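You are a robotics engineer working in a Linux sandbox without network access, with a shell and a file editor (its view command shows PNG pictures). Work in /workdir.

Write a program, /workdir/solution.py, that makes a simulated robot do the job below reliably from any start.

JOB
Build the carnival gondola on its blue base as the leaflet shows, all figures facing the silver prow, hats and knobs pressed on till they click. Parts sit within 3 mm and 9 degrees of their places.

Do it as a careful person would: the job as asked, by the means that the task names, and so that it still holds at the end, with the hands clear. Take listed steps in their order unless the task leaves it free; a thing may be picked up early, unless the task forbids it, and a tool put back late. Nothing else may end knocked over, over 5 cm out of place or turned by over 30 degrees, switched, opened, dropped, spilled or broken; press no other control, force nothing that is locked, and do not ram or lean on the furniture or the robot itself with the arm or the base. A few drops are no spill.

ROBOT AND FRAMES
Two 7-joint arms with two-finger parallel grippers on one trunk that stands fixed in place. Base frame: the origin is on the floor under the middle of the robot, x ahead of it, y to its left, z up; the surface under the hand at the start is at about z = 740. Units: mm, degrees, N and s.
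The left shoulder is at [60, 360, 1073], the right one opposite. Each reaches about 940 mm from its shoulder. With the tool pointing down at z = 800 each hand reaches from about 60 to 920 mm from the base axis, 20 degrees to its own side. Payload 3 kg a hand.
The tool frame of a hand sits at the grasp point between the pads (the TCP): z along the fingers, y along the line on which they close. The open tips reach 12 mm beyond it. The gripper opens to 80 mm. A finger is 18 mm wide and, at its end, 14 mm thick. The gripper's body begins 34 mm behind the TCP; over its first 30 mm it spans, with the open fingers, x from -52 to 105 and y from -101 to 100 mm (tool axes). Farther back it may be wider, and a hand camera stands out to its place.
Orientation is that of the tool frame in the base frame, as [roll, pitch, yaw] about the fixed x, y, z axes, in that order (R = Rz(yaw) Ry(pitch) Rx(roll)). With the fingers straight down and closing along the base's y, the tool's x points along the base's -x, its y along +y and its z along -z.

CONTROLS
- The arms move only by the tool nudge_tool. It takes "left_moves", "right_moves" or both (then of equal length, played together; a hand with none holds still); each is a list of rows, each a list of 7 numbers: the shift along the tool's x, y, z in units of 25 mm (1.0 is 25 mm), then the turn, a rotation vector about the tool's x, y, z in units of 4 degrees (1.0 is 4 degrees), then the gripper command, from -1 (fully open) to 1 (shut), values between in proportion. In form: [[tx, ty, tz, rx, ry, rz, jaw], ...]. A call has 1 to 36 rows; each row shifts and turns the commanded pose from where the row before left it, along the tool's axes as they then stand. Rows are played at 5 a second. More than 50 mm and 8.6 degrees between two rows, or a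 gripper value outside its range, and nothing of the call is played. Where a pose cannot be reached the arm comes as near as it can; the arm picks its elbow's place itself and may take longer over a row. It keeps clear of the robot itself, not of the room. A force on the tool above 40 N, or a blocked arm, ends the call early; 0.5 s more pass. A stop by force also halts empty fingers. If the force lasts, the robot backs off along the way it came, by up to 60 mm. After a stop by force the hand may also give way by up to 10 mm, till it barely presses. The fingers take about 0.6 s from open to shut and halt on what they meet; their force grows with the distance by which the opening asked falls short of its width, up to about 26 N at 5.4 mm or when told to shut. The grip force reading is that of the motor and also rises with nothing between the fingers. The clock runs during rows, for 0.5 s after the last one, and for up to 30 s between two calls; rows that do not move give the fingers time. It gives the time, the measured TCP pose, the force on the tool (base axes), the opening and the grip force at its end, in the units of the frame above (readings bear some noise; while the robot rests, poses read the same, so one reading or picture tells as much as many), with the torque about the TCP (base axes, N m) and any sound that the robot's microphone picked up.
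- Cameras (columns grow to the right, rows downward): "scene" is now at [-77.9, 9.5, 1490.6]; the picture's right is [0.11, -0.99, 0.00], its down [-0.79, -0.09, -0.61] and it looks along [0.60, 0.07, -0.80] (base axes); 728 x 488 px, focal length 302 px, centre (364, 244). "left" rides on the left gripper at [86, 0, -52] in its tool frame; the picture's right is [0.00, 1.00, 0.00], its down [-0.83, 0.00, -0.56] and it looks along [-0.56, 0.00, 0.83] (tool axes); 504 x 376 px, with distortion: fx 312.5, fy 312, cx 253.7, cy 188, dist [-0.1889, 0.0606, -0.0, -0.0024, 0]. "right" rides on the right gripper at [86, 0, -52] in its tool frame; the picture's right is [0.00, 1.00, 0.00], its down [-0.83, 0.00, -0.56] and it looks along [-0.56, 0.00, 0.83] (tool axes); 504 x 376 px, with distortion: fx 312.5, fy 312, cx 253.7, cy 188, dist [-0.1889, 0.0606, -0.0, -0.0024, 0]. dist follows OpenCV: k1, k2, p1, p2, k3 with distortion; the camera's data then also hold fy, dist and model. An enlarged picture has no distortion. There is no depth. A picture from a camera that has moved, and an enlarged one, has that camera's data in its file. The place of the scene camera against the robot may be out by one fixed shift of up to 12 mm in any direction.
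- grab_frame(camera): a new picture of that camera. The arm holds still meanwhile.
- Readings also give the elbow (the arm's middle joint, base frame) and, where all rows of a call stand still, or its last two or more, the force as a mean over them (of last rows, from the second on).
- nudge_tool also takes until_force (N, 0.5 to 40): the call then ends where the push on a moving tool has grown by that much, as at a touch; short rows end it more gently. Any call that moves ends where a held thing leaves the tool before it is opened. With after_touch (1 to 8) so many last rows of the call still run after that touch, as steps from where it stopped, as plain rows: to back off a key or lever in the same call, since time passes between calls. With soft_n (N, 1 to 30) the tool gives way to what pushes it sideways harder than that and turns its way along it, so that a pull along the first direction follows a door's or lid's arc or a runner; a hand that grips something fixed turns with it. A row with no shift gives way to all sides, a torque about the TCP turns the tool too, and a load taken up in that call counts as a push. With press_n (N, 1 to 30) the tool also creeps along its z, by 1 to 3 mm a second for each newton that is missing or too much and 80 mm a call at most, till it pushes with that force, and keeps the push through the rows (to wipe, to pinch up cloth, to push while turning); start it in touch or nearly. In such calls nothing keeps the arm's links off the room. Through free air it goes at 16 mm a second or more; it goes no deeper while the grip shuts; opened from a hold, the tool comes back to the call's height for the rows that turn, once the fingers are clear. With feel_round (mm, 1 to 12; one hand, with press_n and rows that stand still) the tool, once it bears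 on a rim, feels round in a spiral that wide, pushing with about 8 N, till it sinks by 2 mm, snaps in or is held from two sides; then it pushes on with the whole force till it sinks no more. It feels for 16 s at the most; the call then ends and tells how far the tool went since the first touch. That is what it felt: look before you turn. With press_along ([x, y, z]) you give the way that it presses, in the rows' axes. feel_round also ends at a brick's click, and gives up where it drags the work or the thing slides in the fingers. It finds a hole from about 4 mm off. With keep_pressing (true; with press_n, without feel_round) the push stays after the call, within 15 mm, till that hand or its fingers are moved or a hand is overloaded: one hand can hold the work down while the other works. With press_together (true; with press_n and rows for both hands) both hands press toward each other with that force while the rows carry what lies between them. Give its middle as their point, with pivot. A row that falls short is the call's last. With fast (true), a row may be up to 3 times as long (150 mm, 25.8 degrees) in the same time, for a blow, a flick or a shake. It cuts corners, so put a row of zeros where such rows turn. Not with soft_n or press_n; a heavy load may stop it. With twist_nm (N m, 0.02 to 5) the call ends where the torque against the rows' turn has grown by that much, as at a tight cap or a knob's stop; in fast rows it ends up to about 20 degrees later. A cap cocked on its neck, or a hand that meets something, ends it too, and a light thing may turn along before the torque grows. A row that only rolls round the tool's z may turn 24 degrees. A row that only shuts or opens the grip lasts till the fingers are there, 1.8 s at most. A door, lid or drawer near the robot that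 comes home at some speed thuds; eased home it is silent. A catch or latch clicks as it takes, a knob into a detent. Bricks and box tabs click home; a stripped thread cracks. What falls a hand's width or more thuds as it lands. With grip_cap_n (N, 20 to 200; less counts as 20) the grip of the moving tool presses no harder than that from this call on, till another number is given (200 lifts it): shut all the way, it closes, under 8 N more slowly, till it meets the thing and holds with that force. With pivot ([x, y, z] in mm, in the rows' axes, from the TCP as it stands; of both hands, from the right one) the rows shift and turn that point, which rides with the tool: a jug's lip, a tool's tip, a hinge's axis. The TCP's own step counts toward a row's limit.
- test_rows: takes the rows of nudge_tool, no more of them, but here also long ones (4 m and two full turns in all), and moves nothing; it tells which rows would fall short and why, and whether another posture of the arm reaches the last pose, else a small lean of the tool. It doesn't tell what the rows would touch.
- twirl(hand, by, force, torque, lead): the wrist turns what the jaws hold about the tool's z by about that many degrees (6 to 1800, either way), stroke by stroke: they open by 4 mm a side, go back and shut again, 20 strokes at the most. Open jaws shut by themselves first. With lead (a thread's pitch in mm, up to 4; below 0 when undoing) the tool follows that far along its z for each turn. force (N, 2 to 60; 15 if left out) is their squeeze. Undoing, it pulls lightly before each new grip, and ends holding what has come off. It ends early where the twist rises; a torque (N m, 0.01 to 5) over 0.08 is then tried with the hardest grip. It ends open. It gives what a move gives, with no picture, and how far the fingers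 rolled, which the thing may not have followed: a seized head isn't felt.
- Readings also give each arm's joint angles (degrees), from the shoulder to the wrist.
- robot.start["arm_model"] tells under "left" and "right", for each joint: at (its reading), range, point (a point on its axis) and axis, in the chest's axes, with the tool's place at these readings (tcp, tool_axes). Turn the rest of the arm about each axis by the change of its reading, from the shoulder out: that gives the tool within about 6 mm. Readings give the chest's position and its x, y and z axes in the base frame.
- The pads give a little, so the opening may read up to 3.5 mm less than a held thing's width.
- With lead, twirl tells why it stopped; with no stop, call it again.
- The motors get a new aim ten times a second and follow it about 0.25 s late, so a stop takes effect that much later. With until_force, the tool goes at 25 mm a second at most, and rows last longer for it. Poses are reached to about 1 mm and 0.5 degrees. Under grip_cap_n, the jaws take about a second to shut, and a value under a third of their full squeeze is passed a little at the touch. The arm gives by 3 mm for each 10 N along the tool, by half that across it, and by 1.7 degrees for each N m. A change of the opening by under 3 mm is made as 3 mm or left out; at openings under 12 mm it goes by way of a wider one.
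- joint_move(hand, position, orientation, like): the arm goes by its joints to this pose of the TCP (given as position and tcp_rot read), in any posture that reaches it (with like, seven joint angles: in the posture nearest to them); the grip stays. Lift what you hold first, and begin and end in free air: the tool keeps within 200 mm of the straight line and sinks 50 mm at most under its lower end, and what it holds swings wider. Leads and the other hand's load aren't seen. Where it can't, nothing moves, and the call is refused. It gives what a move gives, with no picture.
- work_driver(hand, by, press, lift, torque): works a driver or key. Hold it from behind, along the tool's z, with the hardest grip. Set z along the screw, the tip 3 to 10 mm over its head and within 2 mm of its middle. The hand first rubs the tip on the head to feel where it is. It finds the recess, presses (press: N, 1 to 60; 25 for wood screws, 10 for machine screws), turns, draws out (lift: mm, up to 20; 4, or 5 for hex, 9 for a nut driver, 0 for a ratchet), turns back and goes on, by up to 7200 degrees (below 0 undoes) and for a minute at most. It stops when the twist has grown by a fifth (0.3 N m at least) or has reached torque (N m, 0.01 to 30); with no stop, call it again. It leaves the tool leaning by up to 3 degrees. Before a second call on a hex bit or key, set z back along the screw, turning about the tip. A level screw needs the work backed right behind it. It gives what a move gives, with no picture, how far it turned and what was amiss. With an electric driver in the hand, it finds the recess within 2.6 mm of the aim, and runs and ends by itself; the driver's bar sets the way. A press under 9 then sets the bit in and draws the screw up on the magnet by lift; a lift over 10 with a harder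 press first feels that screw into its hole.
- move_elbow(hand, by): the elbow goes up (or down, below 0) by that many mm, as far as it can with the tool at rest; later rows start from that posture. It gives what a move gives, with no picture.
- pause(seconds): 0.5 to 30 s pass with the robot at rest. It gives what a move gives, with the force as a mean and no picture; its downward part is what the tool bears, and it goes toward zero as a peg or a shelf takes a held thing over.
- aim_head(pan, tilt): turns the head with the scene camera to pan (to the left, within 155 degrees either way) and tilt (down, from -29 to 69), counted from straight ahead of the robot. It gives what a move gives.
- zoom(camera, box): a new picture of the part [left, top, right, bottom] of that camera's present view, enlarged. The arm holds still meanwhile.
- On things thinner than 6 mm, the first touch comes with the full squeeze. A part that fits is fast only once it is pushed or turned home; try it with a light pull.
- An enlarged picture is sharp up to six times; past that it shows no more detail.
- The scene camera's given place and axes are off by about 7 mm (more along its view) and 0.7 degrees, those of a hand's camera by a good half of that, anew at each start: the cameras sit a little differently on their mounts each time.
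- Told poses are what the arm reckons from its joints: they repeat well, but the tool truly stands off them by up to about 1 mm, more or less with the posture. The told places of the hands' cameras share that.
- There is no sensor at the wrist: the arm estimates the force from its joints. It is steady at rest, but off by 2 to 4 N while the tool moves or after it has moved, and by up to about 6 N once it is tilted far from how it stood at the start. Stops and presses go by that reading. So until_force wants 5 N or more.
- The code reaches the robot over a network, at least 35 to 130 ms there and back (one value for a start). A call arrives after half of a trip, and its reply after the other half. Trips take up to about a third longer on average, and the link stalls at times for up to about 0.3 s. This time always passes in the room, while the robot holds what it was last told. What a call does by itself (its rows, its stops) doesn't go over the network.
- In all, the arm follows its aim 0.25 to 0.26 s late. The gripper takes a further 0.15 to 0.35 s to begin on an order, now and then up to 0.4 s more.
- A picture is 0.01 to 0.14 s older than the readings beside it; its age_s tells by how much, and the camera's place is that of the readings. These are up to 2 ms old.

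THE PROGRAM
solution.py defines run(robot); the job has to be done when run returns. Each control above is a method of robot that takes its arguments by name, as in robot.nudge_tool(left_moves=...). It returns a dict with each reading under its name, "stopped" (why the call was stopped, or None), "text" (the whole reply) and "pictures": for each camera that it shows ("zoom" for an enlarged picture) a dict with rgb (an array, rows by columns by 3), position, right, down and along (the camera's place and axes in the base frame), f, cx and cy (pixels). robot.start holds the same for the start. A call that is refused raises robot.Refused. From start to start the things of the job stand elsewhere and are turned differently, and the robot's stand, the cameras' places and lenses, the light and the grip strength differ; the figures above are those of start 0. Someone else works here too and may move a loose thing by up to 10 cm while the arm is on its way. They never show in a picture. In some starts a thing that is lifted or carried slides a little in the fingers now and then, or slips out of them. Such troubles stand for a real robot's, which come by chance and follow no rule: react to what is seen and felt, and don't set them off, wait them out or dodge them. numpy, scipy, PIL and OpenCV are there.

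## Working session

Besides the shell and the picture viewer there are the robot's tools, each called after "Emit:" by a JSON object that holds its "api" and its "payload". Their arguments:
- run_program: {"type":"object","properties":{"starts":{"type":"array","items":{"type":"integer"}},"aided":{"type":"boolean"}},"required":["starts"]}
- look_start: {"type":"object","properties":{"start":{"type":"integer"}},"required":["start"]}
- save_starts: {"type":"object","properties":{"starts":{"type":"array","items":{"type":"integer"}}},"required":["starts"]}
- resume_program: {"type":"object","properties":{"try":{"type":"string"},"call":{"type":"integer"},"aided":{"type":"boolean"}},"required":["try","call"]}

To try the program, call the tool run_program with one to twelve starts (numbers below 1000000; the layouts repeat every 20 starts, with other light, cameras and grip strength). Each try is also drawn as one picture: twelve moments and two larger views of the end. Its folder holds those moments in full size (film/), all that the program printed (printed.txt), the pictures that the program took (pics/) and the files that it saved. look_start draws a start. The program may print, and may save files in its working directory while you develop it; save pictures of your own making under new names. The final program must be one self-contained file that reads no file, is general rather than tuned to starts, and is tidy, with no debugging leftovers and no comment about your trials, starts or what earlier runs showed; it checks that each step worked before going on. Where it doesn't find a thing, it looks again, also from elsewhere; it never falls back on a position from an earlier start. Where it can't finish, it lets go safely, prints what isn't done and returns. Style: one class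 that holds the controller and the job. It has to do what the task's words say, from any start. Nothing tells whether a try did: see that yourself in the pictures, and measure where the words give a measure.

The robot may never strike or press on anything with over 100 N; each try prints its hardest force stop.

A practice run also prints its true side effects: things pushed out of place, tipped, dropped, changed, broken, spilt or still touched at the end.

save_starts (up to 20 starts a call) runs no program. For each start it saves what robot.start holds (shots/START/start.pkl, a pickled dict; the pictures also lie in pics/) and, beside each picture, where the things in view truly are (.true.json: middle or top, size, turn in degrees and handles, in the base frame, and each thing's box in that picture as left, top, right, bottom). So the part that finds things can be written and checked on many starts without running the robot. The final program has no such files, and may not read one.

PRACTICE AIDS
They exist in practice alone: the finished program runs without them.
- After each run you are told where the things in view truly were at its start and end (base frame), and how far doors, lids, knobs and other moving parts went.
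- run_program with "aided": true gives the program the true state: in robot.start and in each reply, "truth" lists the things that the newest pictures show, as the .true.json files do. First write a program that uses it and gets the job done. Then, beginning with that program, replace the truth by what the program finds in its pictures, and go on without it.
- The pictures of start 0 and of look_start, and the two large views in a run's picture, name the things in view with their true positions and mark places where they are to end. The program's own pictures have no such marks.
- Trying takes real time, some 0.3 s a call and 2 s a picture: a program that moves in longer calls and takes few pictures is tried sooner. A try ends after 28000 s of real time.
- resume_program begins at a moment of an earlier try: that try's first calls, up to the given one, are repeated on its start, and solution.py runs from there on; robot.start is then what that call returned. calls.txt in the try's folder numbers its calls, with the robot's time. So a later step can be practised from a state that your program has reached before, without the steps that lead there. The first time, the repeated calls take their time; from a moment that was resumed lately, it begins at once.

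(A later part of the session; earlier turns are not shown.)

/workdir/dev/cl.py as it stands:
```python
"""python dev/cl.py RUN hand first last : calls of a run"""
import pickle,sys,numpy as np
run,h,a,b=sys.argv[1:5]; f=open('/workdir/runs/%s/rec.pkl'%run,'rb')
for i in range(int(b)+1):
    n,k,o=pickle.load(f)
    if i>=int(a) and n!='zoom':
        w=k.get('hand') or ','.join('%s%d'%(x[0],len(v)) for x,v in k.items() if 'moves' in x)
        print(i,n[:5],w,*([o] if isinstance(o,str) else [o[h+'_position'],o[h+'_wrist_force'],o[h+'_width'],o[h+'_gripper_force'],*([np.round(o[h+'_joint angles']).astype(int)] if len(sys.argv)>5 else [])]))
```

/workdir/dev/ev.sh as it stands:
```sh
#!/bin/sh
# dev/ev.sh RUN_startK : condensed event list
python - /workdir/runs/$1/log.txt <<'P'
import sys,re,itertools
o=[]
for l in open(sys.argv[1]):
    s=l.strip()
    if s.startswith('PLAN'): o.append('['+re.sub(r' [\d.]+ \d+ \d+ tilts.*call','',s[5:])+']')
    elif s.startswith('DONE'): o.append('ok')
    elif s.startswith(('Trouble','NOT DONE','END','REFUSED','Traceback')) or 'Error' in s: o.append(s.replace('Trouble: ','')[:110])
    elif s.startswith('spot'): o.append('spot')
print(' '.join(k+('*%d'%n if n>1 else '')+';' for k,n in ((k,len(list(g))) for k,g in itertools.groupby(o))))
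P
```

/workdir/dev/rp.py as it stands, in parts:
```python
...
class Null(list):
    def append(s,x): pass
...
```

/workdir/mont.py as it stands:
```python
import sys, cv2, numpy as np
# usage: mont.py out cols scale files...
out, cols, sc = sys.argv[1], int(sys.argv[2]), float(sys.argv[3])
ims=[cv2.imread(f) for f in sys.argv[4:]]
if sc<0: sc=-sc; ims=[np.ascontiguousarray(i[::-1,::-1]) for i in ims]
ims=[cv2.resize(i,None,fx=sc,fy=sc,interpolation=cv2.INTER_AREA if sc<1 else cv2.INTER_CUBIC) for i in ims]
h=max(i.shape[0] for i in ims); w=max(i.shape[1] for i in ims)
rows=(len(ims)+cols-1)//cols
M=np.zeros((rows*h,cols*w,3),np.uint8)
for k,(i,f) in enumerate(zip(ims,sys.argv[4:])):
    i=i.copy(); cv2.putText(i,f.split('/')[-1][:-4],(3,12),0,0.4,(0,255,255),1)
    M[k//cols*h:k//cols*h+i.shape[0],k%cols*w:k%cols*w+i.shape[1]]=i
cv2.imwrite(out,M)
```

Emit:
{"api": "run_program", "payload": {"starts": [116,119,141,142,139,143,144]}}

```text
start 116: the program ran to its end; ended at 1092 s after 734 calls; force stops 0; side effects: none; picture: runs/027_start116/film.png
truly, at the start (base frame, mm): gondola hull middle [396.0, -70.0, 773.0], turned -90.0 degrees; red seat middle [659.0, 144.0, 761.0], turned -64.0 degrees; pink lady figure middle [327.0, -63.0, 776.0], turned -6.0 degrees; purple gentleman figure middle [364.0, 161.0, 776.0], turned 153.0 degrees; striped gondolier figure middle [432.0, 240.0, 776.0], turned -83.0 degrees; silver prow comb middle [583.0, -319.0, 793.0], turned -90.0 degrees; gold stern curl middle [523.0, -310.0, 783.0], turned -90.0 degrees; wooden oar middle [463.0, -329.0, 797.0], turned -90.0 degrees; little lantern middle [436.0, -410.0, 775.0], turned -23.0 degrees; red striped pole middle [533.0, -415.0, 810.0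], turned -90.0 degrees; blue striped pole middle [468.0, -415.0, 810.0], turned -90.0 degrees; straw hat middle [362.0, 117.0, 756.0], turned -135.0 degrees; black hat middle [533.0, 279.0, 757.0], turned -90.0 degrees; gold knob middle [562.0, -311.0, 758.0], turned -89.0 degrees; gold knob middle [563.0, -381.0, 758.0], turned 95.0 degrees; folded teal t-shirt middle [613.0, -604.0, 771.0], turned -89.0 degrees
truly, at the end (base frame, mm): gondola hull middle [525.0, -70.0, 789.0], turned -90.0 degrees; red seat middle [525.0, -33.0, 796.0], turned -90.0 degrees; pink lady figure middle [524.0, -36.0, 812.0], turned -89.0 degrees; purple gentleman figure middle [525.0, -98.0, 800.0], turned -90.0 degrees; striped gondolier figure middle [524.0, 10.0, 823.0], turned -90.0 degrees; silver prow comb middle [526.0, -198.0, 827.0], turned -90.0 degrees; gold stern curl middle [525.0, 48.0, 817.0], turned -89.0 degrees; wooden oar middle [487.0, 43.0, 796.0], turned -90.0 degrees; little lantern middle [526.0, -155.0, 807.0], turned -180.0 degrees; red striped pole middle [580.0, -35.0, 809.0], turned -55.0 degrees; blue striped pole middle [580.0, -110.0, 809.0], turned -50.0 degrees; straw hat middle [524.0, 10.0, 847.0], turned -138.0 degrees; black hat middle [526.0, -101.0, 825.0], turned -90.0 degrees; gold knob middle [580.0, -35.0, 868.0], turned -72.0 degrees; red tape gun middle [487.0, -836.0, 769.0], turned 10.0 degrees

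start 119: the program ran to its end; ended at 1464 s after 908 calls; force stops 0; side effects: none; picture: runs/027_start119/film.png
truly, at the start (base frame, mm): gondola hull middle [376.0, -128.0, 773.0], turned 104.0 degrees; red seat middle [362.0, 174.0, 772.0], turned -70.0 degrees; pink lady figure middle [581.0, 320.0, 776.0], turned 104.0 degrees; purple gentleman figure middle [376.0, 234.0, 776.0], turned 61.0 degrees; striped gondolier figure middle [635.0, 199.0, 765.0], turned -33.0 degrees; silver prow comb middle [583.0, -269.0, 793.0], turned -90.0 degrees; gold stern curl middle [523.0, -260.0, 783.0], turned -90.0 degrees; wooden oar middle [463.0, -279.0, 797.0], turned -90.0 degrees; little lantern middle [512.0, -338.0, 775.0], turned -79.0 degrees; red striped pole middle [533.0, -365.0, 810.0], turned -90.0 degrees; blue striped pole middle [468.0, -365.0, 810.0], turned -90.0 degrees; straw hat middle [430.0, 305.0, 756.0], turned 83.0 degrees; black hat middle [533.0, 329.0, 757.0], turned -90.0 degrees; gold knob middle [496.0, -310.0, 758.0], turned -95.0 degrees; canal base middle [533.0, -20.0, 763.0], turned -90.0 degrees; gondola work board middle [458.0, -20.0, 754.0], turned -90.0 degrees
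truly, at the end (base frame, mm): gondola hull middle [526.0, -19.0, 789.0], turned -90.0 degrees; red seat middle [526.0, 18.0, 796.0], turned -90.0 degrees; pink lady figure middle [526.0, 15.0, 812.0], turned -90.0 degrees; purple gentleman figure middle [526.0, -47.0, 800.0], turned -90.0 degrees; striped gondolier figure middle [526.0, 61.0, 823.0], turned -90.0 degrees; silver prow comb middle [526.0, -148.0, 827.0], turned -90.0 degrees; gold stern curl middle [525.0, 99.0, 817.0], turned -90.0 degrees; wooden oar middle [487.0, 93.0, 796.0], turned -90.0 degrees; little lantern middle [526.0, -104.0, 807.0], turned 1.0 degrees; red striped pole middle [580.0, 16.0, 809.0], turned -63.0 degrees; blue striped pole middle [581.0, -59.0, 809.0], turned -68.0 degrees; straw hat middle [526.0, 61.0, 847.0], turned 84.0 degrees; black hat middle [653.0, 39.0, 747.0], turned -61.0 degrees; gold knob middle [581.0, -59.0, 868.0], turned 57.0 degrees; gold knob middle [580.0, 16.0, 868.0], turned 80.0 degrees; red tape gun middle [487.0, -786.0, 769.0], turned 10.0 degrees

start 141: the program ran to its end; ended at 1362 s after 584 calls; force stops 0; side effects: none; picture: runs/027_start141/film.png
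truly, at the start (base frame, mm): gondola hull middle [446.0, -120.0, 773.0], turned -90.0 degrees; red seat middle [587.0, 309.0, 767.0], turned 125.0 degrees; pink lady figure middle [679.0, 96.0, 765.0], turned 124.0 degrees; purple gentleman figure middle [404.0, 81.0, 776.0], turned 56.0 degrees; striped gondolier figure middle [462.0, 245.0, 776.0], turned -105.0 degrees; silver prow comb middle [633.0, -369.0, 793.0], turned -90.0 degrees; gold stern curl middle [573.0, -360.0, 783.0], turned -90.0 degrees; wooden oar middle [513.0, -379.0, 797.0], turned -90.0 degrees; little lantern middle [485.0, -339.0, 775.0], turned 131.0 degrees; red striped pole middle [583.0, -465.0, 810.0], turned -90.0 degrees; blue striped pole middle [518.0, -465.0, 810.0], turned -90.0 degrees; straw hat middle [404.0, 140.0, 756.0], turned -14.0 degrees; black hat middle [583.0, 229.0, 757.0], turned -90.0 degrees; gold knob middle [596.0, -369.0, 758.0], turned 5.0 degrees; gold knob middle [606.0, -404.0, 758.0], turned -26.0 degrees; canal base middle [583.0, -120.0, 763.0], turned -90.0 degrees
truly, at the end (base frame, mm): gondola hull middle [487.0, -151.0, 786.0], turned -33.0 degrees; red seat middle [587.0, 310.0, 767.0], turned 125.0 degrees; pink lady figure middle [679.0, 96.0, 765.0], turned 124.0 degrees; purple gentleman figure middle [404.0, 81.0, 776.0], turned 56.0 degrees; striped gondolier figure middle [462.0, 245.0, 776.0], turned -105.0 degrees; silver prow comb middle [569.0, -379.0, 781.0], turned -95.0 degrees; gold stern curl middle [373.0, -111.0, 771.0], turned -35.0 degrees; wooden oar middle [513.0, -380.0, 797.0], turned -90.0 degrees; little lantern middle [485.0, -339.0, 775.0], turned 131.0 degrees; red striped pole middle [583.0, -465.0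, 810.0], turned -90.0 degrees; blue striped pole middle [518.0, -465.0, 810.0], turned -90.0 degrees; straw hat middle [404.0, 140.0, 756.0], turned -14.0 degrees; black hat middle [583.0, 229.0, 757.0], turned -90.0 degrees; gondola leaflet middle [831.0, -186.0, 873.0], turned -95.0 degrees; canal base middle [584.0, -120.0, 763.0], turned -89.0 degrees; gondola work board middle [508.0, -120.0, 754.0], turned -90.0 degrees

start 142: the program ran to its end; ended at 1344 s after 587 calls; force stops 0; side effects: none; picture: runs/027_start142/film.png
truly, at the start (base frame, mm): gondola hull middle [396.0, -20.0, 773.0], turned -90.0 degrees; red seat middle [417.0, 293.0, 772.0], turned -95.0 degrees; pink lady figure middle [435.0, 333.0, 776.0], turned 91.0 degrees; purple gentleman figure middle [328.0, 161.0, 776.0], turned 84.0 degrees; striped gondolier figure middle [339.0, 77.0, 776.0], turned -129.0 degrees; silver prow comb middle [583.0, -269.0, 793.0], turned -90.0 degrees; gold stern curl middle [523.0, -260.0, 783.0], turned -90.0 degrees; wooden oar middle [463.0, -279.0, 797.0], turned -90.0 degrees; little lantern middle [615.0, -318.0, 775.0], turned -77.0 degrees; red striped pole middle [533.0, -365.0, 810.0], turned -90.0 degrees; blue striped pole middle [468.0, -365.0, 810.0], turned -90.0 degrees; straw hat middle [600.0, 244.0, 756.0], turned 1.0 degrees; black hat middle [533.0, 329.0, 757.0], turned -90.0 degrees; canal base middle [533.0, -20.0, 763.0], turned -90.0 degrees; gondola work board middle [458.0, -20.0, 754.0], turned -90.0 degrees; folded teal t-shirt middle [613.0, -554.0, 771.0], turned -89.0 degrees
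truly, at the end (base frame, mm): gondola hull middle [536.0, -19.0, 789.0], turned -81.0 degrees; red seat middle [417.0, 293.0, 772.0], turned -95.0 degrees; pink lady figure middle [435.0, 333.0, 776.0], turned 91.0 degrees; purple gentleman figure middle [328.0, 161.0, 776.0], turned 84.0 degrees; striped gondolier figure middle [339.0, 77.0, 776.0], turned -129.0 degrees; silver prow comb middle [521.0, -277.0, 781.0], turned -85.0 degrees; gold stern curl middle [517.0, 98.0, 817.0], turned -80.0 degrees; wooden oar middle [463.0, -279.0, 797.0], turned -90.0 degrees; little lantern middle [615.0, -318.0, 775.0], turned -77.0 degrees; red striped pole middle [533.0, -365.0, 810.0], turned -90.0 degrees; blue striped pole middle [468.0, -365.0, 810.0], turned -90.0 degrees; straw hat middle [600.0, 244.0, 756.0], turned 1.0 degrees; black hat middle [533.0, 329.0, 757.0], turned -90.0 degrees; gold knob middle [400.0, -364.0, 758.0], turned -49.0 degrees; gold knob middle [430.0, -256.0, 758.0], turned -74.0 degrees; canal base middle [532.0, -20.0, 763.0], turned -90.0 degrees

start 139: the program ran to its end; ended at 1784 s after 847 calls; force stops 0; side effects: none; picture: runs/027_start139/film.png
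truly, at the start (base frame, mm): gondola hull middle [376.0, -128.0, 773.0], turned 104.0 degrees; red seat middle [362.0, 174.0, 772.0], turned -70.0 degrees; pink lady figure middle [581.0, 320.0, 776.0], turned 104.0 degrees; purple gentleman figure middle [376.0, 234.0, 776.0], turned 61.0 degrees; striped gondolier figure middle [635.0, 199.0, 765.0], turned -33.0 degrees; silver prow comb middle [583.0, -269.0, 793.0], turned -90.0 degrees; gold stern curl middle [523.0, -260.0, 783.0], turned -90.0 degrees; wooden oar middle [463.0, -279.0, 797.0], turned -90.0 degrees; little lantern middle [512.0, -338.0, 775.0], turned -79.0 degrees; red striped pole middle [533.0, -365.0, 810.0], turned -90.0 degrees; blue striped pole middle [468.0, -365.0, 810.0], turned -90.0 degrees; straw hat middle [430.0, 305.0, 756.0], turned 83.0 degrees; black hat middle [533.0, 329.0, 757.0], turned -90.0 degrees; gold knob middle [379.0, -367.0, 758.0], turned -156.0 degrees; gold knob middle [496.0, -310.0, 758.0], turned -95.0 degrees; canal base middle [533.0, -20.0, 763.0], turned -90.0 degrees
truly, at the end (base frame, mm): gondola hull middle [578.0, -37.0, 791.0], turned -129.0 degrees; red seat middle [602.0, -8.0, 796.0], turned -129.0 degrees; pink lady figure middle [581.0, 320.0, 776.0], turned 104.0 degrees; purple gentleman figure middle [376.0, 234.0, 776.0], turned 61.0 degrees; striped gondolier figure middle [635.0, 199.0, 765.0], turned -33.0 degrees; silver prow comb middle [503.0, -136.0, 838.0], turned -129.0 degrees; gold stern curl middle [656.0, 54.0, 811.0], turned -128.0 degrees; wooden oar middle [463.0, -279.0, 797.0], turned -90.0 degrees; red striped pole middle [533.0, -365.0, 810.0], turned -90.0 degrees; blue striped pole middle [468.0, -365.0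, 810.0], turned -90.0 degrees; straw hat middle [430.0, 305.0, 756.0], turned 83.0 degrees; black hat middle [533.0, 329.0, 757.0], turned -90.0 degrees; gold knob middle [380.0, -368.0, 758.0], turned -75.0 degrees; gold knob middle [497.0, -310.0, 758.0], turned -18.0 degrees; gondola work board middle [458.0, -20.0, 754.0], turned -90.0 degrees; canal base middle [532.0, -21.0, 763.0], turned -90.0 degrees

start 143: the program ran to its end; ended at 1261 s after 537 calls; force stops 0; side effects: none; picture: runs/027_start143/film.png
truly, at the start (base frame, mm): gondola hull middle [396.0, 30.0, 773.0], turned -90.0 degrees; red seat middle [653.0, 357.0, 755.0], turned 134.0 degrees; pink lady figure middle [608.0, 283.0, 776.0], turned 97.0 degrees; purple gentleman figure middle [452.0, 313.0, 776.0], turned -73.0 degrees; striped gondolier figure middle [532.0, 461.0, 765.0], turned 27.0 degrees; silver prow comb middle [583.0, -219.0, 793.0], turned -90.0 degrees; gold stern curl middle [523.0, -210.0, 783.0], turned -90.0 degrees; wooden oar middle [463.0, -229.0, 797.0], turned -90.0 degrees; little lantern middle [560.0, -247.0, 775.0], turned -72.0 degrees; red striped pole middle [533.0, -315.0, 810.0], turned -90.0 degrees; blue striped pole middle [468.0, -315.0, 810.0], turned -90.0 degrees; straw hat middle [324.0, 204.0, 756.0], turned -28.0 degrees; black hat middle [533.0, 379.0, 757.0], turned -90.0 degrees; gold knob middle [508.0, -308.0, 758.0], turned -34.0 degrees; canal base middle [533.0, 30.0, 763.0], turned -90.0 degrees; gondola work board middle [458.0, 30.0, 754.0], turned -90.0 degrees
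truly, at the end (base frame, mm): gondola hull middle [533.0, 32.0, 793.0], turned -85.0 degrees; red seat middle [653.0, 357.0, 755.0], turned 134.0 degrees; pink lady figure middle [608.0, 283.0, 776.0], turned 97.0 degrees; purple gentleman figure middle [452.0, 313.0, 776.0], turned -73.0 degrees; striped gondolier figure middle [532.0, 461.0, 765.0], turned 27.0 degrees; silver prow comb middle [524.0, -136.0, 777.0], turned 96.0 degrees; gold stern curl middle [522.0, 152.0, 816.0], turned -84.0 degrees; wooden oar middle [463.0, -229.0, 797.0], turned -90.0 degrees; little lantern middle [560.0, -247.0, 775.0], turned -72.0 degrees; red striped pole middle [533.0, -315.0, 810.0], turned -90.0 degrees; blue striped pole middle [468.0, -315.0, 810.0], turned -90.0 degrees; straw hat middle [324.0, 204.0, 756.0], turned -28.0 degrees; black hat middle [533.0, 379.0, 757.0], turned -90.0 degrees; gold knob middle [495.0, -240.0, 758.0], turned -54.0 degrees; gold knob middle [509.0, -308.0, 758.0], turned 34.0 degrees; canal base middle [533.0, 31.0, 763.0], turned -90.0 degrees

start 144: the program ran to its end; ended at 1553 s after 918 calls; force stops 0; side effects: none; picture: runs/027_start144/film.png
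truly, at the start (base frame, mm): gondola hull middle [496.0, -20.0, 773.0], turned -90.0 degrees; red seat middle [438.0, 119.0, 772.0], turned 6.0 degrees; pink lady figure middle [652.0, 202.0, 776.0], turned 104.0 degrees; purple gentleman figure middle [640.0, 385.0, 776.0], turned -23.0 degrees; striped gondolier figure middle [536.0, 295.0, 776.0], turned -150.0 degrees; silver prow comb middle [683.0, -269.0, 793.0], turned -90.0 degrees; gold stern curl middle [623.0, -260.0, 783.0], turned -90.0 degrees; wooden oar middle [563.0, -279.0, 797.0], turned -90.0 degrees; little lantern middle [735.0, -355.0, 764.0], turned -20.0 degrees; red striped pole middle [633.0, -365.0, 810.0], turned -90.0 degrees; blue striped pole middle [568.0, -365.0, 810.0], turned -90.0 degrees; straw hat middle [600.0, 226.0, 756.0], turned 97.0 degrees; black hat middle [633.0, 329.0, 757.0], turned -90.0 degrees; gold knob middle [774.0, -247.0, 747.0], turned -179.0 degrees; gold knob middle [619.0, -334.0, 758.0], turned 66.0 degrees; canal base middle [633.0, -20.0, 763.0], turned -90.0 degrees
truly, at the end (base frame, mm): gondola hull middle [624.0, -19.0, 789.0], turned -89.0 degrees; red seat middle [624.0, 18.0, 796.0], turned -89.0 degrees; pink lady figure middle [625.0, 14.0, 812.0], turned -88.0 degrees; purple gentleman figure middle [625.0, -47.0, 800.0], turned -92.0 degrees; striped gondolier figure middle [624.0, 60.0, 823.0], turned -89.0 degrees; silver prow comb middle [626.0, -148.0, 827.0], turned -89.0 degrees; gold stern curl middle [623.0, 99.0, 817.0], turned -90.0 degrees; wooden oar middle [586.0, 93.0, 796.0], turned -89.0 degrees; little lantern middle [625.0, -104.0, 807.0], turned 90.0 degrees; red striped pole middle [679.0, 16.0, 809.0],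 turned -64.0 degrees; blue striped pole middle [680.0, -59.0, 809.0], turned -52.0 degrees; straw hat middle [624.0, 60.0, 847.0], turned 71.0 degrees; black hat middle [624.0, -51.0, 825.0], turned -93.0 degrees; gold knob middle [679.0, 16.0, 868.0], turned -52.0 degrees
```

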